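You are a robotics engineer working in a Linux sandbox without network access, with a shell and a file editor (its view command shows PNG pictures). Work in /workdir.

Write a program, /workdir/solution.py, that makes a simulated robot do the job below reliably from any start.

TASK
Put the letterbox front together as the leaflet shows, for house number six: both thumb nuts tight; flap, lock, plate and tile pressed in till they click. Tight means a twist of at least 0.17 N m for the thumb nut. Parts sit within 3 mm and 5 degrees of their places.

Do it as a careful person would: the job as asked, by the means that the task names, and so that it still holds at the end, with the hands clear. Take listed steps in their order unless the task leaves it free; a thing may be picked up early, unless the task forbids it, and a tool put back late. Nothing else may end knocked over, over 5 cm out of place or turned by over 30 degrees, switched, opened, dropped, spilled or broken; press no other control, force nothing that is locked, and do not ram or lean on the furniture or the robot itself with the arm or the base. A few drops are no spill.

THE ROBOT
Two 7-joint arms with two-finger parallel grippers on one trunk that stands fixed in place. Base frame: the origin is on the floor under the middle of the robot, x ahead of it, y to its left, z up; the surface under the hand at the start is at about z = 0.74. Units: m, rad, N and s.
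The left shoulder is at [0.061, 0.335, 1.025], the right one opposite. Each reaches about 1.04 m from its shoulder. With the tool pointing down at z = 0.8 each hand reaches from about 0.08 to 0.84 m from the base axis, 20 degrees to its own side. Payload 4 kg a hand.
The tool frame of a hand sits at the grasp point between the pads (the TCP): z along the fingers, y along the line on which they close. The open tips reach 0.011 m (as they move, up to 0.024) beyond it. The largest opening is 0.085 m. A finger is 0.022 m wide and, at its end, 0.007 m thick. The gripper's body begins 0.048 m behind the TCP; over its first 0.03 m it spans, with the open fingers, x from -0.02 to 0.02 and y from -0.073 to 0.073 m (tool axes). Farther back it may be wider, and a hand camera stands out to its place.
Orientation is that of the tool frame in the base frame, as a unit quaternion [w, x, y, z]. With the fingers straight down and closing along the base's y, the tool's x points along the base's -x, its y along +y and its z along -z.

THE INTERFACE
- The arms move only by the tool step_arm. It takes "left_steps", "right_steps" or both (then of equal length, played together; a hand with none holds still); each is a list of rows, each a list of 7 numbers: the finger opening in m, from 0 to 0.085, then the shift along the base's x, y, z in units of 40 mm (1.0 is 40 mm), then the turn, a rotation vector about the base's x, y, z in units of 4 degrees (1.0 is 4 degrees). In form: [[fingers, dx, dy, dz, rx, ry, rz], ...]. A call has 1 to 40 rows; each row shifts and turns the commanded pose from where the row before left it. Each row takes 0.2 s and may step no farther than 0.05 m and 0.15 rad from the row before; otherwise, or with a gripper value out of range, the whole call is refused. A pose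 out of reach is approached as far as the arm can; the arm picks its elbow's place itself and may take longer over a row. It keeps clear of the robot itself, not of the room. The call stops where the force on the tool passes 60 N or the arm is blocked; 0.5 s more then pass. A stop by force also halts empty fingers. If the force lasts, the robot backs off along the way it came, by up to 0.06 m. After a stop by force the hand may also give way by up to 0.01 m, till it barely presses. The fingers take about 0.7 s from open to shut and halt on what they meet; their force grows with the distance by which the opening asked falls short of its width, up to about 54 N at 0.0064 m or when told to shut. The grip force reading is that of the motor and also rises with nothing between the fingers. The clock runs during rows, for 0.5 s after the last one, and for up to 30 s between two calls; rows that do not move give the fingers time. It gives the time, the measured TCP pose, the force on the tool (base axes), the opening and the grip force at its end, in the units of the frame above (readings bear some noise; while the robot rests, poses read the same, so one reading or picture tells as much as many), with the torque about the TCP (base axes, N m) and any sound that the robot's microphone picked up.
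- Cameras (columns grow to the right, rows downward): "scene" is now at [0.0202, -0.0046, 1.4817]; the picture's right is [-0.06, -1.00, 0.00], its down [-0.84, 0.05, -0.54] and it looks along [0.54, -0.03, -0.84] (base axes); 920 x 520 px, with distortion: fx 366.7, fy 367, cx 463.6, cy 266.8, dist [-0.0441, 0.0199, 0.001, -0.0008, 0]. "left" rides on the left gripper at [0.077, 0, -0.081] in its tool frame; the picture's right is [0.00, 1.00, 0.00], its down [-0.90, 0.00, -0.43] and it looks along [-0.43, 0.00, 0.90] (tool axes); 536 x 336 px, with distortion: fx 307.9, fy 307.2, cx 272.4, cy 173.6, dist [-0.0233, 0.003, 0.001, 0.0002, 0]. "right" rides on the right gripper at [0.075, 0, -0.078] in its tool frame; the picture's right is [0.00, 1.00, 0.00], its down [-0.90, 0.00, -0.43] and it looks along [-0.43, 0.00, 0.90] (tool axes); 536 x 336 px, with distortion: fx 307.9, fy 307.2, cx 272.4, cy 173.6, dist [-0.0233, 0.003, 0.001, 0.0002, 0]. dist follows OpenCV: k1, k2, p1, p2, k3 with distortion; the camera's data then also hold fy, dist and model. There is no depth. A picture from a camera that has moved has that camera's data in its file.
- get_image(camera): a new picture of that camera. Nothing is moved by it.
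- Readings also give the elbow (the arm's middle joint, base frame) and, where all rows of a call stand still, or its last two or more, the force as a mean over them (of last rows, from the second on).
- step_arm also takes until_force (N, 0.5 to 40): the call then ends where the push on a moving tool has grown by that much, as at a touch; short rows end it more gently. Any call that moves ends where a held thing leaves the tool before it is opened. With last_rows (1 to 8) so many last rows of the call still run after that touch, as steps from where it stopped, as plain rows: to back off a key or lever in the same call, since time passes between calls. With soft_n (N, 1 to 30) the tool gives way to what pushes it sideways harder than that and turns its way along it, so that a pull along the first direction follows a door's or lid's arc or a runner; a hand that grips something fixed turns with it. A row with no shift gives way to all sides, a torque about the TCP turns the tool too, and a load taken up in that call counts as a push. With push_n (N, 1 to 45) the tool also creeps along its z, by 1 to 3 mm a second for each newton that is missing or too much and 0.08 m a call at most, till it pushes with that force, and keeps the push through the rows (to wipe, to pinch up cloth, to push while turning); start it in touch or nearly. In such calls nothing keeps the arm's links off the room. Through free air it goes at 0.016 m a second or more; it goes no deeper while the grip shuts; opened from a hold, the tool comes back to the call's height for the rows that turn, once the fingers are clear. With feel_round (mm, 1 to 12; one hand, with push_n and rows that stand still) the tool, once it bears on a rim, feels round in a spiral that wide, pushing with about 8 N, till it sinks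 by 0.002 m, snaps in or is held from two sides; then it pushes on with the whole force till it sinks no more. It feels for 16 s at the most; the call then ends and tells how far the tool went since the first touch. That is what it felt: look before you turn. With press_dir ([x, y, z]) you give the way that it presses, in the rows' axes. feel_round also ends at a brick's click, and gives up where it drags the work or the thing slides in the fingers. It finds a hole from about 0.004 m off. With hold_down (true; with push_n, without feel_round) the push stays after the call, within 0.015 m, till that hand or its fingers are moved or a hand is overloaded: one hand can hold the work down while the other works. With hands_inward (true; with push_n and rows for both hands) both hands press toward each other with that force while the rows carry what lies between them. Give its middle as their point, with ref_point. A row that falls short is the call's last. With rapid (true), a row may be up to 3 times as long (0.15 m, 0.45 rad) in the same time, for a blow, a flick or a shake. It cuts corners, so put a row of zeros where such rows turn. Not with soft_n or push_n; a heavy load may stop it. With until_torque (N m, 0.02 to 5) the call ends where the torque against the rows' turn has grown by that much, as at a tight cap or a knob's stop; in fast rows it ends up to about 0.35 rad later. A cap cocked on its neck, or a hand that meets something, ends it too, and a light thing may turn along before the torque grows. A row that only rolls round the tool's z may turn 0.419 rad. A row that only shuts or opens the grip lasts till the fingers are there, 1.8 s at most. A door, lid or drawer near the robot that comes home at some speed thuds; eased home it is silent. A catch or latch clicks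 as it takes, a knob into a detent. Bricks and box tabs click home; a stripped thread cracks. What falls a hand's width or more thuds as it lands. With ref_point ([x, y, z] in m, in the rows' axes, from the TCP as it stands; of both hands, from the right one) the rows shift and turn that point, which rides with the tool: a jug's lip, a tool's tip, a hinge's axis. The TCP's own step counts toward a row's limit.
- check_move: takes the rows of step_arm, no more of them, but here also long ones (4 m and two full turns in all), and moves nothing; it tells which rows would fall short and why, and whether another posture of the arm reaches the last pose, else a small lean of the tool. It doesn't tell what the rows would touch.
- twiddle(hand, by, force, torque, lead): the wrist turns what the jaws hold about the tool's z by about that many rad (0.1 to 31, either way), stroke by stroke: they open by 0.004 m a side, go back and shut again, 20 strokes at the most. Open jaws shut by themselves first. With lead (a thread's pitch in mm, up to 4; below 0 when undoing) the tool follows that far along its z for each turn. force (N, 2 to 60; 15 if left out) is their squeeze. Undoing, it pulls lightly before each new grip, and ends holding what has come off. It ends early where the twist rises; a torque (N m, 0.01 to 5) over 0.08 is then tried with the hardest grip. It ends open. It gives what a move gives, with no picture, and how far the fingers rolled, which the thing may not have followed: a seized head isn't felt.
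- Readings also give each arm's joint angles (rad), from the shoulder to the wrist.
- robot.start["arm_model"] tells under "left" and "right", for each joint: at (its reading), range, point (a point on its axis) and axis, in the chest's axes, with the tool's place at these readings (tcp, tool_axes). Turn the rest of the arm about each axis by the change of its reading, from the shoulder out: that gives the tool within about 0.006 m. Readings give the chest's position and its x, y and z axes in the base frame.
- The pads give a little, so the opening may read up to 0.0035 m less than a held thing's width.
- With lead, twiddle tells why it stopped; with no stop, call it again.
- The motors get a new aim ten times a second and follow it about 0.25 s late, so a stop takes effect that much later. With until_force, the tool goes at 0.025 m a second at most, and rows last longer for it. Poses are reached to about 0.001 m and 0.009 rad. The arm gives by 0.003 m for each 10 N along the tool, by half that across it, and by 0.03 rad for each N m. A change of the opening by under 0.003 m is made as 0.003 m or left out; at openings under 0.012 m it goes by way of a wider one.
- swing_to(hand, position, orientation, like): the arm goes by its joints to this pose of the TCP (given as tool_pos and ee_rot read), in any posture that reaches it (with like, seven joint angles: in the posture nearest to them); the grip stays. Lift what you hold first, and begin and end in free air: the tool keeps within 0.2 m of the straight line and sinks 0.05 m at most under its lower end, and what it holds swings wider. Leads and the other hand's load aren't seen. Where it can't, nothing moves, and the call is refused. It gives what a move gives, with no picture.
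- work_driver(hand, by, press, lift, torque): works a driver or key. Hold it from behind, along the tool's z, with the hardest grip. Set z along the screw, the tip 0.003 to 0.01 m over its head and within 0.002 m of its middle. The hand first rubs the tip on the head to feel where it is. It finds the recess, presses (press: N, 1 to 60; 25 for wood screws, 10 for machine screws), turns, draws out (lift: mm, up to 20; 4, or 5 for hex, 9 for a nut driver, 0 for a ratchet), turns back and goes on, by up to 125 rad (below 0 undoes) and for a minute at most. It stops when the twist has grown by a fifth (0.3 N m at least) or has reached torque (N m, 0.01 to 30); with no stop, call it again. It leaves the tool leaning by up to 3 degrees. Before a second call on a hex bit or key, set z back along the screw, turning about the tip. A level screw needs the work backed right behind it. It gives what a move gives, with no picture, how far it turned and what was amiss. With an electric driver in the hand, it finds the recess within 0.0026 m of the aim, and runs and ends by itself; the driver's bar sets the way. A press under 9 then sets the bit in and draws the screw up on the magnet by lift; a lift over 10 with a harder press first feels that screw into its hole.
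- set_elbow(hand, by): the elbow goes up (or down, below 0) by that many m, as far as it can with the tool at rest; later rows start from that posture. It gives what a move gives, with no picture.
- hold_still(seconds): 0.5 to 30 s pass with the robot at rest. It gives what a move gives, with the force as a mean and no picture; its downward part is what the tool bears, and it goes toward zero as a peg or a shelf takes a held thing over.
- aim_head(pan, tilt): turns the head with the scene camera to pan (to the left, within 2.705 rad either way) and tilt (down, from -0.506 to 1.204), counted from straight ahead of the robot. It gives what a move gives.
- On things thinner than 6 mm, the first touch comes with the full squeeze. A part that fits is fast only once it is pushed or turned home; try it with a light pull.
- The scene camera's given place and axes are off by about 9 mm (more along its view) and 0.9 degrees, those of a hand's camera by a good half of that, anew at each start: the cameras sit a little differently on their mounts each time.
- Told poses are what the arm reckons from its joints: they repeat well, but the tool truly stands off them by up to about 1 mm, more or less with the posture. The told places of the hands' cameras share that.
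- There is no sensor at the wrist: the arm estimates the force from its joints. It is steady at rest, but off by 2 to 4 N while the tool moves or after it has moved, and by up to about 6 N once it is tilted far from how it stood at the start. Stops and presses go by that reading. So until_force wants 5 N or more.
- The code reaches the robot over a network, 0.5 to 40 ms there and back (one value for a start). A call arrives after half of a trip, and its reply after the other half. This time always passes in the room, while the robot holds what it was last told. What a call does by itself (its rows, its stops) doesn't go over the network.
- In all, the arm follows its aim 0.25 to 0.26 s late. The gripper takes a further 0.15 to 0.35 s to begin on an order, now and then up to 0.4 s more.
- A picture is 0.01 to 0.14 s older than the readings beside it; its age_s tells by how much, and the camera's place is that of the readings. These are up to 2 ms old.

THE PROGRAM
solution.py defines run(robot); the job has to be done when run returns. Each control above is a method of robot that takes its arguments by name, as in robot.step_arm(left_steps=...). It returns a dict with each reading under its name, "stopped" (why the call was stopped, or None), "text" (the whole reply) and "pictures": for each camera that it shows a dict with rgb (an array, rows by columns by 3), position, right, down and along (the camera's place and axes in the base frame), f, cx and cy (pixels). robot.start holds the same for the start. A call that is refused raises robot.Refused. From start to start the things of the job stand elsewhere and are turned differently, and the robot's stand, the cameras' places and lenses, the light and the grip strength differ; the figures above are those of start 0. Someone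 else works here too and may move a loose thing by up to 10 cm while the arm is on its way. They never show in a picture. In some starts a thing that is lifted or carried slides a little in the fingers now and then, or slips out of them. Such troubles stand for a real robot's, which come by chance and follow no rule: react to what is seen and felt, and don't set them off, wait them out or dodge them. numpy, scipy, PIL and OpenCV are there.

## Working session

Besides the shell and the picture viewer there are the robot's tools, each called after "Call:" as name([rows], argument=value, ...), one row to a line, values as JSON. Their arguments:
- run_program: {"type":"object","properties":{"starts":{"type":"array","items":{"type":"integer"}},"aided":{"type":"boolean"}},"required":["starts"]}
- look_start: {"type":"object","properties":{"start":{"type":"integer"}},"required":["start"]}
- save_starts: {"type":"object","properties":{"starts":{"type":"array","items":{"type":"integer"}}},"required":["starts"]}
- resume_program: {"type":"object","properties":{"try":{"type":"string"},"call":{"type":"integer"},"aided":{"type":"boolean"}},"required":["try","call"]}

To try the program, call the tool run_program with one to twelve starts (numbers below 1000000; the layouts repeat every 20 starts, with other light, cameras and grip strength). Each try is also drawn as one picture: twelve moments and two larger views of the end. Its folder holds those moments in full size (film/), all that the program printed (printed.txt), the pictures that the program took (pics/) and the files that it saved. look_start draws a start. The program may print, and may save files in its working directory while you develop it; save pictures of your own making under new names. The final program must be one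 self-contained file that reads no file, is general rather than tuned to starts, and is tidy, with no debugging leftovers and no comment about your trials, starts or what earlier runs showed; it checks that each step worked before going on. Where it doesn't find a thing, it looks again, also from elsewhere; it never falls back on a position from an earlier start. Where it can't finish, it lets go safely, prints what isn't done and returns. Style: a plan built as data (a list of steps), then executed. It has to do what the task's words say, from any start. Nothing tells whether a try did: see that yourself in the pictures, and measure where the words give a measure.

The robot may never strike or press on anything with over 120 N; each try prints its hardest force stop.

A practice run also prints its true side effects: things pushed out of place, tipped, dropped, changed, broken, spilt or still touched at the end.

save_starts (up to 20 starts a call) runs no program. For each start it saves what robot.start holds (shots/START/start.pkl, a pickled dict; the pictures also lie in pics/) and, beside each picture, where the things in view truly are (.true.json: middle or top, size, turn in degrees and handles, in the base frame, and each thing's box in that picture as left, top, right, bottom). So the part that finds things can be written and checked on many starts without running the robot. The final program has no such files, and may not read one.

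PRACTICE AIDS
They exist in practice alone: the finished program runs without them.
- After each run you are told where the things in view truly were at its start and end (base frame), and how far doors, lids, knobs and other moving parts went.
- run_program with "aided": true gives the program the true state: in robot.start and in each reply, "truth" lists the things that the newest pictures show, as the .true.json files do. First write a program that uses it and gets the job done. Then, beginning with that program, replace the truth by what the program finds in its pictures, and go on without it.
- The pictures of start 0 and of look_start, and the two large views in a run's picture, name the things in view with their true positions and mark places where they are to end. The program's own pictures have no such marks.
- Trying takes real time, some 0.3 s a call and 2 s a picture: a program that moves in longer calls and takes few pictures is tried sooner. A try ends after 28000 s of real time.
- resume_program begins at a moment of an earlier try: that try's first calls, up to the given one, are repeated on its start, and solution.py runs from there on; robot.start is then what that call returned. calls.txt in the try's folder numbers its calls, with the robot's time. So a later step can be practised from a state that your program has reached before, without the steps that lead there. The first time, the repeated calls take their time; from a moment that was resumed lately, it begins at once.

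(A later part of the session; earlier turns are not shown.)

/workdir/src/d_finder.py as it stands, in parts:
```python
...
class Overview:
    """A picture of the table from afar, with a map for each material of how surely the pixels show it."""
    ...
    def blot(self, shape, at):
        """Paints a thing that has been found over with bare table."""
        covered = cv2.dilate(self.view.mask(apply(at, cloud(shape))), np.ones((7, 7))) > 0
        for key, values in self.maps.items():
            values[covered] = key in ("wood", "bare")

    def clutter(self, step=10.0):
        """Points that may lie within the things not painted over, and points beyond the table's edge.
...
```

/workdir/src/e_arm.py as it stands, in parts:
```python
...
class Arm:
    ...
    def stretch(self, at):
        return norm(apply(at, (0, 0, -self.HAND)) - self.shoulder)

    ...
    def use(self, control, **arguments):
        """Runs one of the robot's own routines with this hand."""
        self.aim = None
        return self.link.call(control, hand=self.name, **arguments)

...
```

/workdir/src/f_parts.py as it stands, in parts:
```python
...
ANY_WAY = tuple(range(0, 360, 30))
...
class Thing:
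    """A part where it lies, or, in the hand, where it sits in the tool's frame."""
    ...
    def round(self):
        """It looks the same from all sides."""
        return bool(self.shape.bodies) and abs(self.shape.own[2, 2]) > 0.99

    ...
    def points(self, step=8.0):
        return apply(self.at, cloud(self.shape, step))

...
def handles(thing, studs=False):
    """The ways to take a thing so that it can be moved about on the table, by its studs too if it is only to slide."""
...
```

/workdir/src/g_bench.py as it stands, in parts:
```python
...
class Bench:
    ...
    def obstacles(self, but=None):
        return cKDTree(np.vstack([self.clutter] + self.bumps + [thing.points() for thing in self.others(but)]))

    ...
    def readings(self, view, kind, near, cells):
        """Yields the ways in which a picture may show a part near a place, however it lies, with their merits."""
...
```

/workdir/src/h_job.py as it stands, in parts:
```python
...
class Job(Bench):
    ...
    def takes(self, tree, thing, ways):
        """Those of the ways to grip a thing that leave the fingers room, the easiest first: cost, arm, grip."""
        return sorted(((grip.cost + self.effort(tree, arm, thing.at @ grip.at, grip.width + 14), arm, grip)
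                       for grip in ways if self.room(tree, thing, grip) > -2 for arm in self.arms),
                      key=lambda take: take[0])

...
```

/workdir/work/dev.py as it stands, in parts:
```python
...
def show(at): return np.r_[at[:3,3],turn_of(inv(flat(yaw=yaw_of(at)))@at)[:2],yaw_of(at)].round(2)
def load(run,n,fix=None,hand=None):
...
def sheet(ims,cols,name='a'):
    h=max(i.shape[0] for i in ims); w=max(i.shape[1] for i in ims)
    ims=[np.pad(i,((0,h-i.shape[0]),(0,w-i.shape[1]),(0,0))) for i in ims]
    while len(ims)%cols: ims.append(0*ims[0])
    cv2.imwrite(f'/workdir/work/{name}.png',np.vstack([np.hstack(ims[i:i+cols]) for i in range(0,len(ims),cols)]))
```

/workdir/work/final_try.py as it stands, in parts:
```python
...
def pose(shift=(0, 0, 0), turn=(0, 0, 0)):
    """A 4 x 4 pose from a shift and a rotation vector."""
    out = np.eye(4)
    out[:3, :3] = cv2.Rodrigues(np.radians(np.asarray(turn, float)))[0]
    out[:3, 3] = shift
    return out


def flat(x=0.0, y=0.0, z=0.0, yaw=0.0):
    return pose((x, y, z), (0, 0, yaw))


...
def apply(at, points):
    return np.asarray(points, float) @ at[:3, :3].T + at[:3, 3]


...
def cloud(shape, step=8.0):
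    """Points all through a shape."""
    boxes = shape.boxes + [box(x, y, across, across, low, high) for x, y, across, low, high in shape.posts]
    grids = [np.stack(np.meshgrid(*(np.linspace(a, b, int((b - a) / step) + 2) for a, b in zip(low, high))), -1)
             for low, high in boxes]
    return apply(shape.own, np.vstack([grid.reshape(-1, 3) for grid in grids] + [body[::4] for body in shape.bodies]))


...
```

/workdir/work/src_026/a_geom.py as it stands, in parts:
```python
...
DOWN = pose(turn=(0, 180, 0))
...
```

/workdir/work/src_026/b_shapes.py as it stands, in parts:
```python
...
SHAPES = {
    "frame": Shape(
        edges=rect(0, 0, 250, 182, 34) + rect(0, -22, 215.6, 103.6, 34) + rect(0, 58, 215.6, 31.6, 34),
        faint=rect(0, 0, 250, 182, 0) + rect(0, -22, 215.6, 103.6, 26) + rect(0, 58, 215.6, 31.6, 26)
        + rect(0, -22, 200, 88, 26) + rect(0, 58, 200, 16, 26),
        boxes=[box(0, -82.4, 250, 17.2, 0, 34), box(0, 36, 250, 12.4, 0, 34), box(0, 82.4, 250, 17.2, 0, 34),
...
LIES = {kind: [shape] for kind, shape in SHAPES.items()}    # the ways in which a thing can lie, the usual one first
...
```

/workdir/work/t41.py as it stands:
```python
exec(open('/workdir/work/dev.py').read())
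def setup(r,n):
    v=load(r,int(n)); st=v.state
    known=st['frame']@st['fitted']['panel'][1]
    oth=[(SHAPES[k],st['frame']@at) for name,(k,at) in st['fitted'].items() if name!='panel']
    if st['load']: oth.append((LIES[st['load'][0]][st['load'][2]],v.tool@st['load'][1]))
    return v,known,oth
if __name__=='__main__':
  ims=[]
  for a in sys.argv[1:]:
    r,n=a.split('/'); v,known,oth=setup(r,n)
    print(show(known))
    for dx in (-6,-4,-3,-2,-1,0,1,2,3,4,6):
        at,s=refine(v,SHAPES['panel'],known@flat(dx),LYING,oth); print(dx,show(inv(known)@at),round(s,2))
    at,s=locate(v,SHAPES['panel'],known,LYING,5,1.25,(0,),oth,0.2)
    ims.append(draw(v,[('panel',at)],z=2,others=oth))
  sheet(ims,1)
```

```bash
cd /workdir && cat src/e_arm.py src/f_parts.py
```

```text
# ---------------------------------------------------------------- the arms

DOWNWARD = [0, 0, -1]


class Failed(Exception):
    """A step did not work."""


class Link:
    """The robot, its newest readings and the number of clicks that it has heard."""

    def __init__(self, robot):
        self.robot = robot
        self.readings = dict(robot.start)
        self.clicks = 0

    def call(self, control, **arguments):
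        try:
            reply = getattr(self.robot, control)(**arguments)
        except self.robot.Refused as refusal:
            raise Failed(f"{control} was refused: {refusal}") from None
        self.readings.update(reply)
        self.clicks += any(line.startswith("heard") and ("snap" in line or "click" in line)
                           for line in reply["text"].splitlines())
        return reply

    def picture(self, camera):
        return self.call("get_image", camera=camera)["pictures"][camera]


class Arm:
    UPPER, FORE, HAND = 421.0, 314.0, 309.0     # from the shoulder to the elbow, the wrist and the TCP
    EASY = 715.0                                # the elbow keeps some bend with the wrist this far out

    def __init__(self, link, name):
        self.link, self.name = link, name
        self.side = 1 if name == "left" else -1
        self.shoulder = np.array([61.0, 335.0 * self.side, 1025.0])
        self.home = flat(300, 480 * self.side, 1080, -90 * self.side) @ DOWN
        self.opening = min(self.width, 85.0)
        self.mount = inv(self.tool) @ View(link.robot.start["pictures"][name]).told
        self.fix = None     # the mounting error of its camera
        self.aim = None     # where it was last told to go
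        self.load = None

    def reading(self, what):
        return np.array(self.link.readings[f"{self.name}_{what}"], float)

    @property
    def tool(self):
        out = pose(self.reading("tool_pos") * 1000)
        out[:3, :3] = Rotation.from_quat(np.roll(self.reading("ee_rot"), -1)).as_matrix()
        return out

    @property
    def width(self):
        return float(self.reading("width")) * 1000

    def look(self):
        view = View(self.link.picture(self.name), np.eye(4) if self.fix is None else self.fix)
        view.tool = view.told @ inv(self.mount)
        view.fingers = [(finger_shape(self.width), view.tool)]
        return view

    def bearing(self, at):
        return np.degrees(np.arctan2(*(at[:2, 3] - self.shoulder[:2])[::-1]))

    def winding(self, at):
        """How far the last joint is turned from its middle with the tool at a pose."""
        return wrap(twist_of(at) - self.bearing(at) - 180)

    def stretch(self, at):
        return norm(apply(at, (0, 0, -self.HAND)) - self.shoulder)

    def bend(self, at):
        """How far the wrist is bent inward with the tool at a pose and the elbow up; at 0 it flips over."""
        way = apply(at, (0, 0, -self.HAND)) - self.shoulder
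        far = norm(way)
        dip = np.arccos(np.clip((self.FORE ** 2 + far ** 2 - self.UPPER ** 2) / (2 * self.FORE * far), -1, 1))
        return np.degrees(np.arctan2(-at[2, 2], unit(way[:2]) @ at[:2, 2]) - dip + np.arcsin(way[2] / far))

    def eased(self, at, pivot):
        """A pose leant about a point toward the shoulder, just so far that the arm gets there easily."""
        axis = apply(flat(yaw=self.bearing(pose(pivot))), (0, -1, 0))
        for lean in range(0, 45, 2):
            out = pose(pivot, axis * lean) @ pose(-pivot) @ at
            if self.stretch(out) <= self.EASY:
                break
        return out

    def route(self, goals, step=35.0, sweep=8.0):
        """Poses, a row apart, through the goals; the wrist turns the way that keeps it off its stops."""
        here = self.tool
        if self.aim is not None and max(apart(self.aim, here)) > 3:
            here = self.aim
        joint = -self.side * np.degrees(self.reading("joint angles")[6])
        winding = joint + wrap(self.winding(here) - joint)
        poses = [here]
        for goal in goals:
            lean, twist = lean_of(here), twist_of(here)
            spin = wrap(twist_of(goal) - twist)
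            wound = winding + spin - (self.bearing(goal) - self.bearing(here))
            if abs(wound) > (195 if abs(spin) < 45 else 180):
                spin, wound = spin + wrap(wound) - wound, wrap(wound)
            shift, tilt = goal[:3, 3] - here[:3, 3], lean_of(goal) - lean
            count = int(np.ceil(max(norm(shift) / step, (abs(spin) + norm(tilt)) / sweep, 1e-6)))
            poses += [pose(here[:3, 3] + shift * part, lean + tilt * part) @ flat(yaw=twist + spin * part) @ DOWN
                      for part in np.arange(1, count + 1) / count]
            here, winding = goal, wound
        return poses

    def row(self, shift=(0, 0, 0), turn=(0, 0, 0)):
        return [self.opening / 1000, *(float(v) / 40 for v in shift), *(float(v) / 4 for v in turn)]

    def rows(self, poses):
        return [self.row(two[:3, 3] - one[:3, 3], turn_of(two @ inv(one))) for one, two in zip(poses, poses[1:])]

    def reaches(self, *goals):
        rows = self.rows(self.route(goals, 200, 45))
        return "fall short" not in self.link.call("check_move", **{self.name + "_steps": rows})["text"]

    def play(self, rows, **options):
        """Plays rows and tells why they were stopped, if they were."""
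        for first in range(0, len(rows), 40):
            stopped = self.link.call("step_arm", **{self.name + "_steps": rows[first:first + 40]}, **options)["stopped"]
            if stopped:
                self.aim = None
                return stopped
        return None

    def move(self, *goals, step=35.0, **options):
        rows = self.rows(self.route(goals, step)) + [self.row()]
        self.aim = goals[-1]
        return self.play(rows, **options)

    def go(self, *goals, step=35.0):
        stopped = self.move(*goals, step=step)
        if stopped or max(apart(self.tool, goals[-1])) > 10:
            self.aim = None
            raise Failed(f"the {self.name} hand did not get there: {stopped or 'out of reach'}")

    def lift(self, height):
        low = self.tool
        stopped = self.move(raised(low, height), step=15)
        if stopped or self.tool[2, 3] < low[2, 3] + height / 2:
            raise Failed(f"the {self.name} hand did not get clear: {stopped or 'out of reach'}")

    def lower(self, goal):
        """Goes gently to a pose, and tells whether it met something on the way."""
        return bool(self.move(goal, step=3, until_force=6))

    def feel(self, force=12):
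        """Presses what the hand holds on the rim of a hole, and feels round till it sinks in."""
        self.play([self.row()] * 3, push_n=force, feel_round=3, press_dir=DOWNWARD)
        self.aim = None

    def settle(self, goal, lever=20.0):
        """Nudges the tool till what lies up to `lever` from it is where it should be."""
        self.aim = None
        for _ in range(3):
            shift, turn = goal[:3, 3] - self.tool[:3, 3], turn_of(goal @ inv(self.tool))
            if norm(shift[:2]) < 0.4 and abs(np.radians(turn[2])) * lever < 0.4 and abs(shift[2]) < 0.8:
                return
            self.play([self.row(0.6 * shift, 0.6 * turn), self.row()])

    def grip(self, opening):
        self.opening = float(np.clip(opening, 0, 85))
        self.play([self.row()])

    def use(self, control, **arguments):
        """Runs one of the robot's own routines with this hand."""
        self.aim = None
        return self.link.call(control, hand=self.name, **arguments)

    def swing(self, at, bend):
        """Goes to a pose by the joints, into the posture with the elbow up and the wrist bent so far inward."""
        like = np.radians([-self.side * self.bearing(at), 17, 0, 86, 0, bend, -self.side * self.winding(at)])
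        quaternion = np.roll(Rotation.from_matrix(at[:3, :3]).as_quat(), 1)
        self.use("swing_to", position=(at[:3, 3] / 1000).tolist(), orientation=quaternion.tolist(), like=like.tolist())

    def swing_home(self):
        """Goes aside into the usual posture; a flipped wrist is first held straight out and flipped back."""
        with suppress(Failed):
            return self.swing(self.home, 75)
        wrist, axis = apply(self.home, (0, 0, -self.HAND)), apply(flat(yaw=self.bearing(self.home)), (0, -1, 0))
        straight = pose(wrist, 65 * axis) @ pose(-wrist) @ self.home
        self.go(self.home, straight)
        with suppress(Failed):
            self.swing(straight, 15)
        self.go(self.home)


# ---------------------------------------------------------------- how the parts are handled

def marks(z, rings=(), paths=()):
    """Points along rings (x, y, diameter) and along paths of x-y pairs, at a height."""
    points = [ring(x, y, across, z, 48)[0][:, :2] for x, y, across in rings]
    points += [np.linspace(one, two, 20) for path in paths for one, two in zip(path, path[1:])]
    return np.insert(np.vstack(points), 2, z, axis=1)


SIX = marks(15, [(0, -7, 15.6)], [[(-8, -6), (-7, 3), (-3, 10.5), (5, 15)]])
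MAIL = marks(15, [(2.1, -2.2, 7.4), (12.9, 6.1, 0)],
             [[(-18.7, -6.3), (-18.7, 6.3), (-12.6, -2.2), (-6.5, 6.3), (-6.5, -6.3)],
              [(6.5, 1.5), (6.5, -6.3)], [(12.9, 1.5), (12.9, -6.3)], [(18.9, 6.5), (18.9, -6.3)]])
LOCK_HEAD = (0, 0, 22.5)
ANY_WAY = tuple(range(0, 360, 30))


@dataclass
class Part:
    width: float                # between the pads, which close along its y
    tips: tuple                 # where the finger tips hold it
    rim: float                  # how high over its seat it meets the rim of its hole
    sunk: float                 # it is in its hole when it stands no higher than this
    sure: float                 # a sighting of it with this merit is beyond doubt
    astray: float = -9.0        # it has missed its stud when it stands lower than this
    top: float = 0.0            # where it is pressed
    spins: tuple = (0,)         # the turns that leave it as good as the same
    rest: float = 0.0           # how high over the table it waits
    marks: np.ndarray = None    # points that tell which way round it lies
    ink: float = -1.0           # whether they are lighter or darker than the rest of it


PARTS = {
    "flap": Part(12, (0, 0, 8), rim=8, sunk=5.5, sure=0.72, top=21, spins=(0, 180)),
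    "hatch": Part(12.5, (0, 42, 9.5), rim=8, sunk=2.5, sure=0.95, marks=marks(8.7, [(3, -20, k) for k in (2, 8, 14)])),
    "panel": Part(56, (0, 0, 1.5), rim=17, sunk=10, sure=0.95, rest=12,
                  marks=marks(8, [(3, -8, k) for k in (2, 8, 14)])),
    "nut": Part(24.5, (0, 0, 2), rim=9, sunk=7.6, sure=0.7, astray=3, spins=ANY_WAY),
    "lock": Part(22.5, (0, 0, 19), rim=16.5, sunk=13, sure=0.7, top=29, spins=ANY_WAY),
    "plate": Part(24, (0, 0, 5), rim=3.5, sunk=2.1, sure=0.8, top=15, marks=MAIL, ink=1.0),
    "tile": Part(44, (0, 0, 5), rim=3.5, sunk=2.1, sure=0.8, top=15, marks=SIX),
}


@dataclass(eq=False)
class Thing:
    """A part where it lies, or, in the hand, where it sits in the tool's frame."""
    kind: str
    at: np.ndarray
    shape: Shape = None     # the way up that it lies; upright if none is given
    askew: bool = False     # it lies on or against something else

    def __post_init__(self):
        self.shape = self.shape or SHAPES[self.kind]

    @property
    def own(self):
        return self.at @ self.shape.own

    @property
    def upright(self):
        return self.shape.own[2, 2] > 0.99

    @property
    def round(self):
        """It looks the same from all sides."""
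        return bool(self.shape.bodies) and abs(self.shape.own[2, 2]) > 0.99

    @property
    def long(self):
        return np.ptp(cloud(self.shape)[:, 0]) > 100

    @property
    def marked(self):
        """It has marks, and they face up."""
        return self.upright and PARTS[self.kind].marks is not None

    @property
    def rest(self):
        """The height of the rest on which it waits, if it does."""
        rest = PARTS[self.kind].rest
        return rest if abs(self.at[2, 3] - TABLE - rest) < 3 and not self.askew else 0.0

    def points(self, step=8.0):
        return apply(self.at, cloud(self.shape, step))

    def clearest(self, view):
        """The view, or its hues, whichever shows it better."""
        return view.hue if self.shape.bodies else view

    def likeness(self, view):
        """How well its marks show where they should, up to 1."""
        part = PARTS[self.kind]
        half_x, half_y, z = np.abs(part.marks).max(0) + (3, 3, 0)
        face = np.log(view.plane(view.tone.mean(2), self.own @ flat(z=z), half_x, half_y, 0.5) + 5)
        gaps = cKDTree(part.marks[:, :2]).query(np.stack(np.meshgrid(span(half_x, 0.5), span(half_y, 0.5)), -1))[0]
        face, ink = (unit(values - values.mean()) for values in (face.ravel(), np.exp(-(gaps.ravel() / 2.2) ** 2)))
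        return part.ink * face @ ink

    def filling(self, view):
        """How well its colour, brass or dark, fills its outline and ends there, up to 1."""
        pieces = self.shape.bodies + [np.array(list(itertools.product(*zip(*corners)))) for corners in self.shape.boxes]
        mask = np.uint8(np.max([view.mask(apply(self.own, piece)) for piece in pieces], 0))
        if mask.sum() < 50:
            return 0.0
        near = cv2.distanceTransform(1 - mask, cv2.DIST_L2, 3) < min(18, 0.4 * np.sqrt(mask.sum()))
        colour = view.hue.tone[near] @ (0, 1, -1) if self.kind == "lock" else -view.tone[near][:, 0]
        colour = np.clip(colour, *np.percentile(colour, (25, 80)))
        return unit(colour - colour.mean()) @ unit(mask[near] - mask[near].mean())

    def glimpse(self, view, radius, turn, others):
        """Where a nut on the table shows best within a radius and a turn, and its merit.

        What faces up mirrors the ceiling and the rest the table.
        On its side it shows its ribs, and upside down its hole.
        """
        step, half = 0.7, 19
        points = apply(self.shape.own, np.vstack(self.shape.bodies))
        roof = points[points[:, 2] > points[:, 2].max() - 4.7]
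        away = np.hypot(*np.meshgrid(span(half, step), span(half, step)))
        mask = cv2.GaussianBlur(hull_mask(roof[:, :2] / step + len(away) // 2, away.shape), (0, 0), 1.5)
        boss, hole = (away > 4) & (away < 7), away < 2
        pallor = np.float32(view.hue.tone @ (-1, 0, 1))
        pallor -= np.percentile(view.plane(pallor, self.at, radius + half, radius + half, 2), 25)
        for shape, at in others:
            pallor *= 1 - cv2.dilate(view.mask(apply(at, cloud(shape))), np.ones((9, 9)))
        best = self.at, 0.0
        for yaw in span(0 if self.round else turn, 10):
            at = self.at @ flat(yaw=yaw)
            sheen, light = (view.plane(image, at @ flat(z=z), radius + half, radius + half, step) for image, z in
                            ((np.clip(pallor, 8, 45), roof[:, 2].mean()), (view.tone.mean(2), roof[:, 2].max())))
            merits = cv2.matchTemplate(sheen, mask, cv2.TM_CCOEFF_NORMED) * ramp(under(sheen, mask), 9, 18)
            if not self.round:
                across, along = np.square(np.gradient(light))
                merits += 0.6 * (under((across - along) / (across + along + 4), mask) - 0.1)
            elif not self.upright:
                merits += np.clip(np.log(under(light, boss) / under(light, hole)) - 0.35, -0.3, 0.15)
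            _, merit, _, place = cv2.minMaxLoc(merits)
            if merit > best[1]:
                best = at @ flat(*(np.subtract(place, len(merits) // 2) * step)), merit
        return best

    def merit(self, view, share):
        """How well a view shows it, about 1 at best, given the share of its edges that fit."""
        if self.kind in ("lock", "flap"):
            return (share + self.filling(view)) / 2
        return share * (0.5 + self.likeness(view)) if self.marked else share


@dataclass
class Grip:
    at: np.ndarray      # the tool's pose in the thing's frame
    width: float
    cost: float = 0.0


def pinch(tips, width, yaw=0.0, lean=0.0):
    """The tool's pose with the finger tips at a point; leant, with their lower corners at its height."""
    tips = np.add(tips, (0, 0, 11 * abs(np.sin(np.radians(lean)))))
    return flat(*tips, yaw) @ pose(turn=(0, lean, 0)) @ flat(z=tip_reach(width)) @ DOWN


def pinches(tips, width, yaws, leans=(0,)):
    return [Grip(pinch(tips, width, yaw, lean), width, abs(lean) / 4) for yaw in yaws for lean in leans]


def grips(thing):
    """The ways to take a thing so that it can be fitted; on a rest, the pads cover all of its sides."""
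    part = PARTS[thing.kind]
    if thing.upright:
        tips = np.subtract(part.tips, (0, 0, 0.7 * thing.rest))
        return pinches(tips, part.width, *((ANY_WAY,) if thing.round else ((0, 180), (0, -8, 8, -16, 16))))
    if thing.kind == "lock" and not thing.round:
        head, back = apply(thing.shape.own, LOCK_HEAD), flat(z=tip_reach(part.width) - 4) @ DOWN
        return [Grip(flat(*head, yaw) @ pose(turn=(0, lean, 0)) @ back, part.width, cost)
                for yaw, lean, cost in ((180, 45, 0), (180, 55, 0.3), (180, 35, 0.5), (0, -30, 2))]
    return []


def handles(thing, studs=False):
    """The ways to take a thing so that it can be moved about on the table, by its studs too if it is only to slide."""
    if thing.kind == "frame":
        return pinches((0, 20, 36), PARTS["hatch"].width, (0, 180), (0, -15, 15))
    part, size = PARTS[thing.kind], np.ptp(cloud(thing.shape), axis=0)
    if thing.long:
        aside = 20 if thing.kind == "flap" else 40
        holds = [(np.add(part.tips, (x, 0, 0)), part.width, (0, 180), abs(x) / 10) for x in (0, -aside, aside)]
        holds += [((x, y, low + 2), across, ANY_WAY, 2) for x, y, across, low, _ in thing.shape.posts if studs]
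        return [replace(grip, cost=grip.cost + cost) for tips, width, yaws, cost in holds
                for grip in pinches(tips, width, yaws, (0, -15, 15, -30, 30))]
    if thing.kind == "nut" and thing.askew:
        return [replace(grip, at=grip.at @ flat(aside), cost=grip.cost + abs(aside) / 4)
                for grip in pinches(part.tips, part.width + 2, ANY_WAY, (0, -15, 15)) for aside in (0, -4, 4)]
    x, _, z = apply(thing.shape.own, LOCK_HEAD) if thing.kind == "lock" else (0, 0, size[2] / 2)
    if thing.shape.bodies:
        widths = dict.fromkeys(ANY_WAY if thing.round else (0, 180), part.width)
    else:
        widths = {0: size[1], 90: size[0], 180: size[1], 270: size[0]}
    return [grip for yaw, width in widths.items() for lean in (0, -15, 15, -30, 30, -45, 45, -60, 60)
            for grip in pinches((x, 0, max(2.0, z - 3 - 11 * abs(np.sin(np.radians(lean))))), width, (yaw,), (lean,))]


def rested(shape, at, ground):
    """The pose in which a thing that is let down at a place comes to rest on the table and the `ground` points."""
    half = np.abs(cloud(shape)[:, :2]).max(0)
    under = apply(inv(at), ground)
    under = under[(np.abs(under[:, :2]) < half).all(1)]
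    if not len(under):
        return at
    under = np.vstack([under, [(i * half[0], j * half[1], 0) for i in (-1, 1) for j in (-1, 1)]])
    x, y, height = linprog([0, 0, 1], -np.c_[under[:, :2], np.ones(len(under))], -under[:, 2], bounds=(None, None)).x
    return at @ pose((0, 0, height), unit(np.array([y, -x, 0])) * np.degrees(np.arctan(np.hypot(x, y))))


def lumps(view, at, radius):
    """Yields the poses within a radius of `at` that are most like a nut's, any way up, and their merits."""
    half = 19
    image = np.dstack([view.hue.tone, 40 * np.log(view.tone.mean(2) + 10)])
    image = view.plane(image, raised(at, 11), radius + half, radius + half, 1)
    x, y = np.meshgrid(span(half, 1), span(half, 1))
    away, merits = np.hypot(x, y), 0
    for heading in range(0, 360, 20):
        sector = np.abs(wrap(np.degrees(np.arctan2(y, x)) - heading)) < 15
        inner, outer = (sector & (away > low) & (away < low + 2.5) for low in (10, 14))
        kernel = inner / inner.sum() - outer / outer.sum()
        contrast = norm(cv2.filter2D(image, -1, kernel), axis=2)[half:-half, half:-half]
        merits += np.sqrt(contrast / (contrast + 8)) / 18
    for row, column in np.argwhere((merits == cv2.dilate(merits, np.ones((15, 15)))) & (merits > 0.65)):
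        yield at @ flat(column - radius, row - radius), merits[row, column] ** 2


def keyway(view, lock):
    """By how much the keyway of an upright lock is turned from the y of a pose, and how dark it is."""
    face = np.log(view.plane(view.tone, lock @ flat(z=PARTS["lock"].top), 14, 14, 0.25) + 5).astype(np.float32)
    light, brass = face.mean(2), ramp(face[..., 1] - face[..., 2], 0.1, 0.3)
    depths = np.zeros(180)
    for yaw in range(180):
        left, slot, right = (average(light, [box(x, 0, 1.3, 8, 0, 0)], yaw, 0.25) for x in (-2.4, 0, 2.4))
        depth = (np.minimum(left, right) - slot) * average(brass, fence(4, 10, 0, 2), yaw, 0.25)
        depths[yaw] = depth[24:-24, 24:-24].max()
    weights = np.maximum(depths - 0.75 * depths.max(), 0)
    return np.degrees(np.angle(weights @ np.exp(2j * np.radians(range(180))))) / 2, depths.max()


def hand_balls(opening):
    """The hand and the wrist as balls in the tool's frame: x, y, z, radius."""
    tip, inner = tip_reach(opening), opening / 2
    pairs = [(6, inner + 4, tip - 6, 6), (-6, inner + 4, tip - 6, 6), (0, inner + 8, tip - 22, 12),
             (0, inner + 16, tip - 48, 20), (0, inner + 5, -65, 24), (70, 22, -88, 24), (52, 22, -150, 30)]
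    return np.array([(x, side * y, z, radius) for x, y, z, radius in pairs for side in (-1, 1)]
                    + [(0, 0, z, 46) for z in range(-110, -330, -40)], float)
```

```bash
cd /workdir && cat work/lg.sh work/dev.py work/mk.sh; grep -n "STEP\|FAILED\|direct\|frame \|chose" runs/028_start86/log.txt | cut -c1-170 | head -70
```

```text
#!/bin/bash
# lg.sh RUN FROM TO : compact log between calls
awk -v a="$2" -v b="$3" '{ if (match($0,/^  \[[0-9]+\]/)) { n=substr($0,4,RLENGTH-4)+0 } if (n>=a && n<=b) print }' /workdir/runs/$1/log.txt | grep -v "\] picture\|aim_h\|# spot \(nut\|lock\|tile\|plate\)" | sed -E 's/ j \[[^]]*\]//; s/^  //; s/step_ //; s/the force on the tool changed by.*/touch/; s/\{.until_force.: 6\}/UF/' | cut -c1-${4:-170}
import sys,pickle,glob,os
def note(*a): pass
for f in sorted(glob.glob('/workdir/src/[a-x]_*.py')): exec(compile(open(f).read(),f,'exec'))
np.set_printoptions(suppress=True,precision=2,linewidth=200)
def show(at): return np.r_[at[:3,3],turn_of(inv(flat(yaw=yaw_of(at)))@at)[:2],yaw_of(at)].round(2)
def load(run,n,fix=None,hand=None):
    if isinstance(n,int): n='p%03d'%n
    d=pickle.load(open(glob.glob(f'/workdir/runs/{run}*/{n}.pkl')[0],'rb'))
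    if fix is None: fix=d.get('fix')
    v=View(d['pic'],np.eye(4) if fix is None else fix); v.last=d['last']; v.truth=d.get('truth'); v.state=d.get('state')
    hand=hand or d.get('hand'); v.hand=hand
    if hand in HANDS:
        q=v.last[hand+'_ee_rot']; T=np.eye(4); T[:3,:3]=Rotation.from_quat(q[1:]+q[:1]).as_matrix(); T[:3,3]=np.array(v.last[hand+'_tool_pos'])*1000
        v.tool=T; v.fingers=[(finger_shape(v.last[hand+'_width']*1000),T)]
    return v
def draw(v,items,z=2,crop=None,others=()):
    im=cv2.resize((255*(np.clip(v.rgb[:,:,::-1],0,255)/255.)**.7).astype(np.uint8),None,fx=z,fy=z,interpolation=cv2.INTER_CUBIC)
    for k,(s,at) in enumerate(items):
        s=SHAPES[s] if isinstance(s,str) else s
        P=outline(v,s,at,others)
        for p in v.project(apply(at,P[:,:3])): cv2.circle(im,tuple(int(k) for k in np.round((p+.5)*z-.5)),1,[(0,0,255),(0,255,0),(255,0,0),(0,255,255)][k%4],-1)
    if crop is not None:
        c,r=crop; u=np.round(v.project(np.array(c,float))*z).astype(int); R=int(r*z)
        im=np.pad(im,((R,R),(R,R),(0,0)))[max(u[1],0):max(u[1],0)+2*R,max(u[0],0):max(u[0],0)+2*R]
    return im
def sheet(ims,cols,name='a'):
    h=max(i.shape[0] for i in ims); w=max(i.shape[1] for i in ims)
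    ims=[np.pad(i,((0,h-i.shape[0]),(0,w-i.shape[1]),(0,0))) for i in ims]
    while len(ims)%cols: ims.append(0*ims[0])
    cv2.imwrite(f'/workdir/work/{name}.png',np.vstack([np.hstack(ims[i:i+cols]) for i in range(0,len(ims),cols)]))
#!/bin/bash
cd /workdir; cat src/[a-x]_*.py work/dbg.py "$@" > solution.py; python3 -m py_compile solution.py
5:# STEP flap
8:# spot frame [673.0 -45.0 740.0 0.0 0.0 145.0] 0.81
15:# chose right 1.30 [(-80, 508, 72)]
18:# sweep frame [313.0 48.0 740.0 0.0 0.0 90.0] 0.01
19:# chose right 1.84 [(-102, 680, 91)]
22:# sweep frame [724.0 15.0 740.0 0.0 0.0 145.0] 0.41
51:# chose left 3.32 [(-95, 703, 79)]
54:# frame [727.6 3.1 739.9 0.0 0.0 145.8] 1.00
63:# chose left 1.50 [(-106, 535, 57)]
67:# direct 8.88 False 0
68:# chose left 8.88 [(70, 497, 40), (70, 492, 36), (-3, 705, 74), (-3, 698, 68)]
107:# chose left 4.07 [(-3, 706, 75)]
112:# STEP hatch
117:# chose left 6.48 [(76, 708, 57)]
121:# direct 40.00 False 0
122:# chose left 44.66 [(21, 686, 44), (-27, 626, 34), (-77, 730, 87), (-77, 727, 81)]
136:# chose left 4.88 [(-16, 703, 66)]
140:# chose left 5.06 [(-11, 706, 62)]
144:# direct 17.54 False 0
145:# chose left 17.54 [(-9, 735, 78), (-9, 732, 72), (-6, 663, 55), (-6, 657, 50)]
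174:# chose left 3.53 [(-9, 699, 71)]
179:# STEP panel
184:# chose left 3.49 [(64, 703, 82)]
188:# direct 11.70 False 0
189:# chose left 11.70 [(64, 670, 65), (64, 667, 62), (-11, 713, 76), (-11, 706, 70)]
219:# chose right 5.44 [(-60, 709, 75)]
224:# STEP left nut
229:# chose right 1.68 [(-55, 427, 43)]
233:# direct 85.66 False 0
234:# chose right 2.50 [(-33, 391, 30), (-33, 386, 25), (-62, 414, 35), (-62, 405, 27)]
246:# chose right 1.15 [(-58, 457, 51)]
250:# chose right 1.10 [(-58, 441, 43)]
254:# chose right 1.20 [(-60, 479, 47)]
258:# chose right 1.02 [(-56, 403, 40)]
262:# direct 85.70 False 0
263:# chose right 2.24 [(28, 410, 32), (28, 404, 27), (-2, 414, 35), (-2, 405, 27)]
275:# chose right 1.18 [(-2, 473, 52)]
279:# chose right 1.15 [(-2, 459, 45)]
283:# direct 85.71 False 0
284:# chose right 2.24 [(-32, 411, 32), (-32, 406, 27), (-62, 414, 35), (-62, 405, 27)]
299:# chose right 1.15 [(-58, 457, 51)]
303:# chose right 1.10 [(-58, 440, 43)]
307:# chose right 1.20 [(-60, 479, 47)]
311:# chose right 1.02 [(-56, 403, 40)]
315:# direct 85.70 False 0
316:# chose right 2.24 [(58, 409, 32), (58, 404, 27), (28, 414, 35), (28, 405, 27)]
329:# chose right 1.18 [(25, 470, 52)]
333:# chose right 1.14 [(26, 455, 44)]
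337:# direct 85.71 False 0
338:# chose right 2.25 [(-32, 411, 32), (-32, 406, 28), (-62, 414, 35), (-62, 405, 27)]
353:# chose right 1.16 [(-58, 457, 51)]
357:# chose right 1.10 [(-58, 441, 43)]
361:# chose right 1.20 [(-60, 480, 47)]
365:# chose right 1.02 [(-56, 404, 40)]
369:# direct 85.70 False 0
370:# chose right 2.25 [(-32, 410, 32), (-32, 405, 27), (-62, 414, 35), (-62, 405, 27)]
383:# chose right 1.16 [(-58, 457, 51)]
387:# chose right 1.10 [(-58, 441, 43)]
391:# chose right 1.20 [(-60, 480, 47)]
395:# chose right 1.02 [(-56, 404, 40)]
399:# FAILED left nut no hand can take the nut to its place 
406:# spot frame [739.0 -9.0 740.0 0.0 0.0 -35.0] 0.81
407:# chose right 4.05 [(87, 698, 76)]
410:# frame [724.7 5.1 740.2 -0.0 0.0 145.6] 0.93
419:# chose left 4.00 [(-95, 700, 79)]
422:# frame [725.4 5.0 739.8 0.0 0.0 145.6] 0.86
424:# panel in frame [0.4 -34.5 35.0 0.0 0.0 0.1]
425:# chose left 1.50 [(-93, 596, 66)]
429:# chose left 1.46 [(-93, 582, 59)]
433:# direct 87.43 False 0
```

```bash
cd /workdir && cat work/dbg.py; ls runs/028_start86 | head -30; cat runs/028_start86/printed.txt | head; bash work/lg.sh 028_start86 215 236
```

```text
# ---- debug layer
import pickle, time
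np.set_printoptions(suppress=True,precision=2,linewidth=220)
def show(at): return np.r_[at[:3,3],turn_of(inv(flat(yaw=yaw_of(at)))@at)[:2],yaw_of(at)].round(2)
def showt(at): return show(at@inv(DOWN))
_log=open('log.txt','w')
def _fmt(x):
    if isinstance(x,np.ndarray) and x.shape==(4,4): x=show(x)
    if isinstance(x,np.ndarray): return '['+' '.join(f'{v:.1f}' for v in x.ravel())+']'
    return f'{x:.2f}' if isinstance(x,(float,np.floating)) else str(x)
def note(*a):
    s=' '.join(_fmt(x) for x in a); print('#',s,file=_log,flush=True)
    if a[0] in ('FAILED',): print(f'[{Link.n}]',s[:400 if 'BUG' in s else 90])
def _th(t): return (t.kind,t.at,LIES[t.kind].index(t.shape),t.askew)
def trace(e):
    import traceback
    return '' if isinstance(e,Failed) else 'BUG '+' '.join(traceback.format_exception(e)[-3:]).replace('\n',' ')
_call=Link.call
KNOWN=('time_s','left_','right_','chest','head pan','stops so far','left joints allow','right joints allow')
Link.n=0
def _dbg_call(self,control,**a):
    Link.n+=1
    try: r=_call(self,control,**a)
    except Failed as e: print(f'  [{Link.n}] REFUSED',e,file=_log,flush=True); raise
    if control=='get_image':
        pic=dict(r['pictures'][a['camera']]); arm=[x for x in Link.job.arms if x.name==a['camera']]
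        pickle.dump(dict(pic=pic,last={k:v for k,v in self.readings.items() if k not in('pictures','truth')},truth=r.get('truth'),hand=a['camera'],fix=arm[0].fix if arm else None,
            state=dict(frame=Link.job.frame,fitted={k:(t.kind,t.at) for k,t in Link.job.fitted.items()},loose=[_th(t) for t in Link.job.loose],load=_th(arm[0].load) if arm and arm[0].load else None,wanted=Link.job.wanted and _th(Link.job.wanted),bias=Link.job.bias)),open(f'p{Link.n:03d}.pkl','wb'))
        print(f'  [{Link.n}] picture',a['camera'],file=_log,flush=True)
    elif control=='check_move':
        if 'fall short' in r['text']: print(f'  [{Link.n}] check',r['text'][:200].replace('\n',' '),file=_log,flush=True)
    else:
        h=a.get('hand') or ('left' if 'left_steps' in a else 'right')
        q=r[h+'_ee_rot']; T=pose(np.array(r[h+'_tool_pos'])*1000); T[:3,:3]=Rotation.from_quat(np.roll(q,-1)).as_matrix()
        extra=[l[:130] for l in r['text'].split('\n') if not l.startswith(KNOWN)]
        print(f'  [{Link.n}] {r["time_s"]} {control[:5]} {h[0]}',{k:v for k,v in a.items() if not k.endswith('_steps') and k not in('hand','position','orientation','like')} or '',_fmt(showt(T)),'F',r[h+'_ft_force'],'w',round(r[h+'_width']*1000,1),'j',_fmt(np.array(r[h+'_joint angles'])),extra or '',file=_log,flush=True)
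    return r
Link.call=_dbg_call
_init=Bench.__init__
def _dbg_init(self,robot): _init(self,robot); Link.job=self
Bench.__init__=_dbg_init
calls.txt
film
film.png
log.txt
p006.pkl
p008.pkl
p010.pkl
p013.pkl
p016.pkl
p018.pkl
p020.pkl
p022.pkl
p024.pkl
p028.pkl
p030.pkl
p032.pkl
p034.pkl
p037.pkl
p040.pkl
p043.pkl
p048.pkl
p051.pkl
p053.pkl
p058.pkl
p074.pkl
p078.pkl
p081.pkl
p084.pkl
p097.pkl
p100.pkl
[298] FAILED left nut no hand can take the nut to its place 
[431] FAILED left nut no hand can take the nut to its place 
[560] FAILED left nut no hand can take the nut to its place 
[693] FAILED left nut no hand can take the nut to its place 
[822] FAILED left nut no hand can take the nut to its place 
[954] FAILED left nut no hand can take the nut to its place 
[1086] FAILED left nut no hand can take the nut to its place 
[1214] FAILED left nut no hand can take the nut to its place 
[1341] FAILED left nut no hand can take the nut to its place 
[1474] FAILED left nut no hand can take the nut to its place 
[215] 407.1 r  [400.6 -119.7 800.7 0.1 0.0 149.9] F [-0.2, 0.9, -0.7] w 24.8 
[216] 410.2 r UF [398.9 -119.8 770.7 0.1 0.0 150.0] F [-1.8, 0.3, 0.1] w 24.8 ["stopped in row 13 (right hand): touch
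[217] 411.4 r  [399.0 -119.8 770.6 0.1 -0.1 150.0] F [-1.4, 0.0, 0.0] w 32.7 
[218] 412.7 r  [399.0 -120.1 815.7 0.1 0.0 150.0] F [-1.2, -0.8, -2.2] w 32.7 
# chose right 1.15 [(-58, 457, 51)]
[220] 414.9 r  [429.5 -137.2 900.0 -0.0 0.1 150.0] F [-1.2, 1.0, -1.6] w 85.3 
# recognise nut 0 [399.1 -120.5 740.0 0.0 0.0 -0.0] False 0.68 [399.1 -119.8 739.8 -0.1 -0.0 -30.1] 2
# chose right 1.10 [(-58, 440, 43)]
[223] 417.1 r  [429.1 -137.9 855.3 -0.0 0.1 150.0] F [-1.3, 0.2, 0.3] w 85.3 
# recognise nut 0 [399.1 -120.5 740.0 0.0 0.0 -0.0] False 0.62 [399.1 -120.5 740.0 0.0 0.0 -0.0] 1
# chose right 1.20 [(-60, 479, 47)]
[226] 419.4 r  [459.8 -108.2 854.7 0.2 -0.3 150.0] F [-2.2, -0.5, -1.0] w 85.3 
# recognise nut 0 [399.8 -119.8 740.0 0.0 0.0 -0.0] False 0.60 [399.1 -120.5 740.0 0.0 0.0 -0.0] 1
# chose right 1.02 [(-56, 403, 40)]
[229] 422.0 r  [400.0 -166.9 854.8 -0.1 0.2 150.0] F [-1.0, 2.0, -0.1] w 85.3 
# recognise nut 0 [399.1 -120.5 740.0 0.0 0.0 -0.0] False 0.65 [399.8 -119.8 740.0 0.0 0.0 -0.0] 1
# direct 85.70 False 0
# chose right 2.24 [(58, 409, 32), (58, 404, 27), (28, 414, 35), (28, 405, 27)]
[232] 435.0 r  [398.6 -120.7 798.8 -0.1 -0.4 -89.8] F [-2.3, 1.0, 0.1] w 38.9 
# sight nut [399.0 -119.8 740.0 0.0 -0.0 0.0] 0.81 8
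[234] 436.0 r  [399.1 -119.7 793.0 -0.1 0.1 -89.9] F [-0.8, 0.5, 0.4] w 38.9 
[235] 438.4 r UF [398.4 -119.4 770.7 -0.2 0.2 -89.9] F [-1.1, 0.7, 0.3] w 38.9 
[236] 439.3 r  [399.2 -119.5 770.5 0.4 0.2 -90.4] F [-1.7, 1.2, 0.3] w 38.9 
```

```bash
cd /workdir && cat work/t47.py; ls runs/028_start86/*.pkl | head -60 | xargs -n1 basename | tr '\n' ' '
```

```text
exec(open('/workdir/work/dev.py').read())
ims=[]
for a in sys.argv[1:]:
    r,n=a.split('/'); v=load(r,int(n)); st=v.state
    items=[('frame',st['frame'])]
    if st['load']: items.append((LIES[st['load'][0]][st['load'][2]],v.tool@st['load'][1]))
    elif st['wanted']: items.append((LIES[st['wanted'][0]][st['wanted'][2]],st['wanted'][1]))
    im=draw(v,items,z=1.5); cv2.putText(im,a,(2,14),0,.5,(255,255,255),1); ims.append(im)
    print(a,[(x['name'],np.round(np.array(x['centre'])*1000).tolist(),x['yaw'],x['tilt']) for x in v.truth or [] if x['name'] in ('letterbox frame',) or st['wanted'] and st['wanted'][0] in x['name']], show(items[-1][1]), show(st['frame']))
sheet(ims,2)
p006.pkl p008.pkl p010.pkl p013.pkl p016.pkl p018.pkl p020.pkl p022.pkl p024.pkl p028.pkl p030.pkl p032.pkl p034.pkl p037.pkl p040.pkl p043.pkl p048.pkl p051.pkl p053.pkl p058.pkl p074.pkl p078.pkl p081.pkl p084.pkl p097.pkl p100.pkl p1008.pkl p1011.pkl p1014.pkl p1028.pkl p103.pkl p1031.pkl p1034.pkl p1045.pkl p1048.pkl p1051.pkl p1063.pkl p1066.pkl p1069.pkl p108.pkl p1083.pkl p1086.pkl p1092.pkl p1095.pkl p1098.pkl p1101.pkl p1104.pkl p1107.pkl p111.pkl p1119.pkl p1122.pkl p1125.pkl p113.pkl p1138.pkl p1141.pkl p1144.pkl p1157.pkl p1160.pkl p1163.pkl p1174.pkl 
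```

```bash
cd /workdir && sed -n 212,236p runs/028_start86/log.txt | sed -E 's/ j \[[^]]*\]//' | cut -c1-200; cat work/t43.py | head -40; ls work/t4*.py work/t5*.py 2>/dev/null
```

```text
# landed 8.96 [-0.3 -0.4 9.0 -0.1 0.0 -0.2]
  [150] picture left
# base [725.0 5.0 740.0 -0.0 0.0 145.6] 1.00
  [151] 292.8 step_ l  [741.7 35.2 797.8 0.1 8.2 145.2] F [-0.2, 1.5, -1.5] w 64.5 
  [152] 294.1 step_ l  [742.0 35.1 842.5 0.1 8.2 145.2] F [-1.4, 1.1, -1.0] w 64.5 
  [153] 299.8 step_ l  [299.6 479.2 1080.7 0.4 -0.2 -90.0] F [-0.4, -0.8, -2.3] w 64.5 
  [154] 300.6 swing l  [299.9 480.1 1080.6 -0.1 -0.2 -90.1] F [0.2, -0.5, -0.5] w 64.5 
# chose right 5.44 [(-60, 709, 75)]
  [156] 306.3 step_ r  [739.8 -3.5 924.5 -12.5 6.4 146.4] F [-1.3, 0.8, -0.1] w 85.3 
  [157] picture right
# base [724.8 5.4 740.0 0.0 -0.0 145.6] 1.00
# confirm panel [0.2 -0.5 0.1 0.0 -0.0 0.0] 0.88 1.01 0.77 0.96
# STEP left nut
  [158] 312.1 step_ r  [300.0 -479.9 1080.3 -0.1 -0.2 90.2] F [-0.9, 0.3, -1.0] w 85.3 
  [159] 313.2 swing r  [300.0 -479.9 1080.2 -0.1 -0.2 90.2] F [-0.9, 0.3, -1.0] w 85.3 
  [160] 314.2 aim_h r {'pan': 0.0, 'tilt': 0.95} [300.0 -479.9 1080.2 -0.1 -0.2 90.2] F [-0.9, 0.3, -0.9] w 85.3 
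  [161] picture scene
# chose right 1.68 [(-55, 427, 43)]
  [163] 318.3 step_ r  [424.5 -167.8 865.0 -0.0 0.5 149.7] F [-0.2, -0.5, -0.8] w 85.3 
  [164] picture right
# sight nut [382.7 -128.7 740.0 0.0 0.0 -0.0] 0.69 24
# direct 85.66 False 0
# chose right 2.50 [(-33, 391, 30), (-33, 386, 25), (-62, 414, 35), (-62, 405, 27)]
  [166] 329.9 step_ r  [382.7 -128.7 798.8 0.2 -0.3 -179.8] F [-1.6, 1.0, 0.3] w 38.9 
  [167] picture right
exec(open('/workdir/work/t41.py').read().split("if __name__")[0])
from multiprocessing import Pool
cv2.setNumThreads(1)
D=pickle.load(open('/workdir/work/bases.pkl','rb'))
P0=SHAPES['panel']
def pockets():
    return None
VAR={'cur':(P0,0.2),'cur03':(P0,0.03),
 'bottom':(replace(P0,edges=P0.edges+rect(0,0,201.4,55.4,0),faint=[]),0.03),
 }
exec(open('/workdir/work/t43v.py').read())
def job(i):
    r,n,step,p,f,log=D[i]
    v,known,oth=setup(r,n)
    true=flat(*p[:2],775,yaw_of(known))
    shift=true@inv(known)
    res={}
    for name in sys.argv[1].split(','):
        es=[]
        for dx in (-3,-1,1,3):
            start=true@flat(dx,0.5)
            o=[(s,a if (v.state['load'] and k==len(oth)-1) else start@inv(known)@a) for k,(s,a) in enumerate(oth)]
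            V=VAR[name]
            if callable(V): at,s=V(v,start,o,start@inv(true)@flat(*f[:2],TABLE,yaw_of(v.state['frame'])))
            else: at,s=locate(v,V[0],start,LYING,5,1.25,(0,),o,V[1])
            es.append(((inv(true)@at)[0,3],(inv(true)@at)[1,3],s))
        res[name]=es
    return res
idx=list(range(0,len(D),int(sys.argv[2])))
with Pool(2) as pool: R=pool.map(job,idx)
for name in R[0]:
    E=np.array([r[name] for r in R]); ex=E[...,0]
    print(name,'n',len(E),'>2mm',(np.abs(ex)>2).mean(0).round(3),'>3.5',(np.abs(ex)>3.5).mean(0).round(3),'med',np.median(np.abs(ex)).round(2),'y',np.median(np.abs(E[...,1])).round(2),'share',np.percentile(E[...,2],(2,10,50)).round(2))
pickle.dump((idx,R),open('/workdir/work/t43.pkl','wb'))
work/t4.py
work/t40.py
work/t41.py
work/t42.py
work/t43.py
work/t43v.py
work/t44.py
work/t45.py
work/t46.py
work/t47.py
work/t48.py
work/t49.py
work/t5.py
work/t50.py
work/t51.py
```

```bash
cd /workdir && cat > work/mock.py <<'EOF'
exec(open('/workdir/work/dev.py').read())
class FakeRobot:
    class Refused(Exception): pass
    def __init__(s): s.start=pickle.load(open(sorted(glob.glob('/workdir/shots/*/start.pkl'))[0],'rb'))
def mock(run,n,scene=None):
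    job=Job(FakeRobot()); v=load(run,n); st=v.state
    job.link.readings.update(v.last)
    T=lambda t: Thing(t[0],t[1],LIES[t[0]][t[2]],t[3])
    job.frame=st['frame']; job.fitted={k:Thing(*t) for k,t in st['fitted'].items()}
    job.loose=[T(t) for t in st['loose']]; job.bias=st['bias']; job.wanted=st['wanted'] and T(st['wanted'])
    if scene:
        ov=Overview(load(run,scene)); ov.blot(SHAPES['frame'],inv(job.bias)@job.frame)
        for t in job.loose: ov.blot(t.shape,inv(job.bias)@t.at)
        job.clutter=apply(job.bias,ov.clutter()); job.overview=ov
    return job,v
EOF
cat > work/t52.py <<'EOF'
exec(open('/workdir/work/mock.py').read())
job,v=mock('028_start86',157,10)
print(show(job.frame),len(job.clutter))
thing=Thing('frame',job.frame); tree=job.obstacles(thing); pts=cloud(thing.shape,15)
def trouble(frame):
    places = [frame @ flat(x, -34, 73) @ DOWN for x in (-86, 86)]
    return max(0, max(min(arm.stretch(at) for arm in job.arms) for at in places) - 705)
print('now',trouble(job.frame),'room',tree.query(apply(job.frame,pts))[0].min())
print([(round(c,1),a.name,show(g.at@DOWN)) for c,a,g in job.takes(tree,thing,handles(thing,True))])
for d in (20,40,70):
  print(d,[(h,round(trouble(pose(apply(flat(yaw=h),(d,0,0)))@job.frame)),round(tree.query(apply(pose(apply(flat(yaw=h),(d,0,0)))@job.frame,pts))[0].min())) for h in ANY_WAY])
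for t in (-25,-15,15,25): print(t,trouble(job.frame@flat(yaw=t)))
print([(t.kind,show(t.at)[:2]) for t in job.loose])
import matplotlib; matplotlib.use('Agg'); import matplotlib.pyplot as plt
P=np.vstack([job.clutter]+[t.points() for t in job.loose]); plt.figure(figsize=(8,8)); plt.scatter(-P[:,1],P[:,0],c=P[:,2],s=3); F=apply(job.frame,pts); plt.scatter(-F[:,1],F[:,0],c='r',s=2); plt.axis('equal'); plt.savefig('/workdir/work/a.png')
EOF
python3 work/t52.py; grep -n "picture scene" runs/028_start86/log.txt | head -5
```

```text
[724.97   5.02 740.     0.     0.   145.59] 11191
now 119.73595748649211 room 6.122580403664697
[(np.float64(10.8), 'right', array([ 0.  , 20.  , 60.23,  0.  , -0.  , -0.  ])), (np.float64(11.2), 'right', array([  0.  ,  20.  ,  60.23,   0.  ,  -0.  , 180.  ])), (np.float64(15.3), 'left', array([ 0.  , 20.  , 60.23,  0.  , -0.  , -0.  ])), (np.float64(18.7), 'left', array([  0.  ,  20.  ,  60.23,   0.  ,  -0.  , 180.  ])), (np.float64(43.1), 'right', array([ -6.27,  20.  ,  62.26,   0.  , -15.  ,  -0.  ])), (np.float64(43.6), 'right', array([ -6.27,  20.  ,  62.26,   0.  ,  15.  , 180.  ])), (np.float64(100.5), 'left', array([ -6.27,  20.  ,  62.26,   0.  , -15.  ,  -0.  ])), (np.float64(104.0), 'left', array([ -6.27,  20.  ,  62.26,   0.  ,  15.  , 180.  ]))]
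20 [(0, 138, 12), (30, 139, 12), (60, 134, 12), (90, 124, 12), (120, 116, 12), (150, 108, 3), (180, 101, 3), (210, 100, 1), (240, 104, 4), (270, 112, 1), (300, 122, 3), (330, 132, 7)]
40 [(0, 156, 12), (30, 156, 12), (60, 137, 12), (90, 116, 12), (120, 100, 12), (150, 93, 1), (180, 83, 1), (210, 80, 2), (240, 88, 4), (270, 105, 4), (300, 126, 6), (330, 144, 12)]
70 [(0, 184, 12), (30, 174, 1), (60, 141, 1), (90, 105, 1), (120, 76, 12), (150, 63, 3), (180, 56, 1), (210, 51, 1), (240, 65, 0), (270, 95, 2), (300, 131, 12), (330, 163, 12)]
-25 90.5115074784477
-15 103.48979215690485
15 124.52349943394256
25 116.51287912200428
[('plate', array([ 553., -276.])), ('tile', array([ 673., -315.])), ('nut', array([ 394., -150.])), ('nut', array([448., -63.])), ('lock', array([ 544., -147.])), ('rest', array([741.42, 262.26]))]
7:  [6] picture scene
116:  [78] picture scene
183:  [128] picture scene
228:  [161] picture scene
405:  [304] picture sceneTraceback (most recent call last):
  File "/workdir/work/t52.py", line 14, in <module>
    import matplotlib; matplotlib.use('Agg'); import matplotlib.pyplot as plt
    ^^^^^^^^^^^^^^^^^
ModuleNotFoundError: No module named 'matplotlib'
```

```bash
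cd /workdir && cat > work/t52.py <<'EOF'
exec(open('/workdir/work/mock.py').read())
def plan_view(job,name='a'):
    im=np.full((900,1300,3),255,np.uint8)
    def put(P,c=None):
        for p in P[np.argsort(P[:,2])]:
            h=int(np.clip((p[2]-740)*2,0,255)); cv2.circle(im,(int(650-p[1]),int(1000-p[0])),2,c or (255-h,h,0),-1)
    put(job.clutter)
    for t in job.loose: put(t.points(),(0,160,255))
    put(apply(job.frame,cloud(SHAPES['frame'],15)),(0,0,255))
    return im
if __name__=='__main__':
    job,v=mock('028_start86',157,128)
    s=load('028_start86',161)
    sheet([plan_view(job),cv2.resize(np.uint8(s.rgb[:,:,::-1]),None,fx=1.4,fy=1.4)],1)
    for x in s.truth: print(x['name'],np.round(np.array(x['centre'])*1000),x['yaw'],np.round(np.array(x['size'])*1000))
EOF
python3 work/t52.py
```

```text
letterbox frame [725.   6. 757.] 146.0 [250. 182.  34.]
letterbox hatch [737.  24. 779.] 146.0 [214. 102.  26.]
face panel [744.  34. 780.] 146.0 [202.  56.   8.]
slot flap [692. -42. 777.] -34.0 [214.  30.  21.]
thumb nut [435. -44. 750.] -165.0 [25. 25. 20.]
thumb nut [ 382. -129.  750.] -154.0 [25. 25. 20.]
lock barrel [ 520. -131.  751.] -134.0 [23. 23. 29.]
mail plate [ 540. -257.  747.] -32.0 [50. 24. 15.]
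number tile [ 657. -297.  747.] 37.0 [34. 44. 15.]
```

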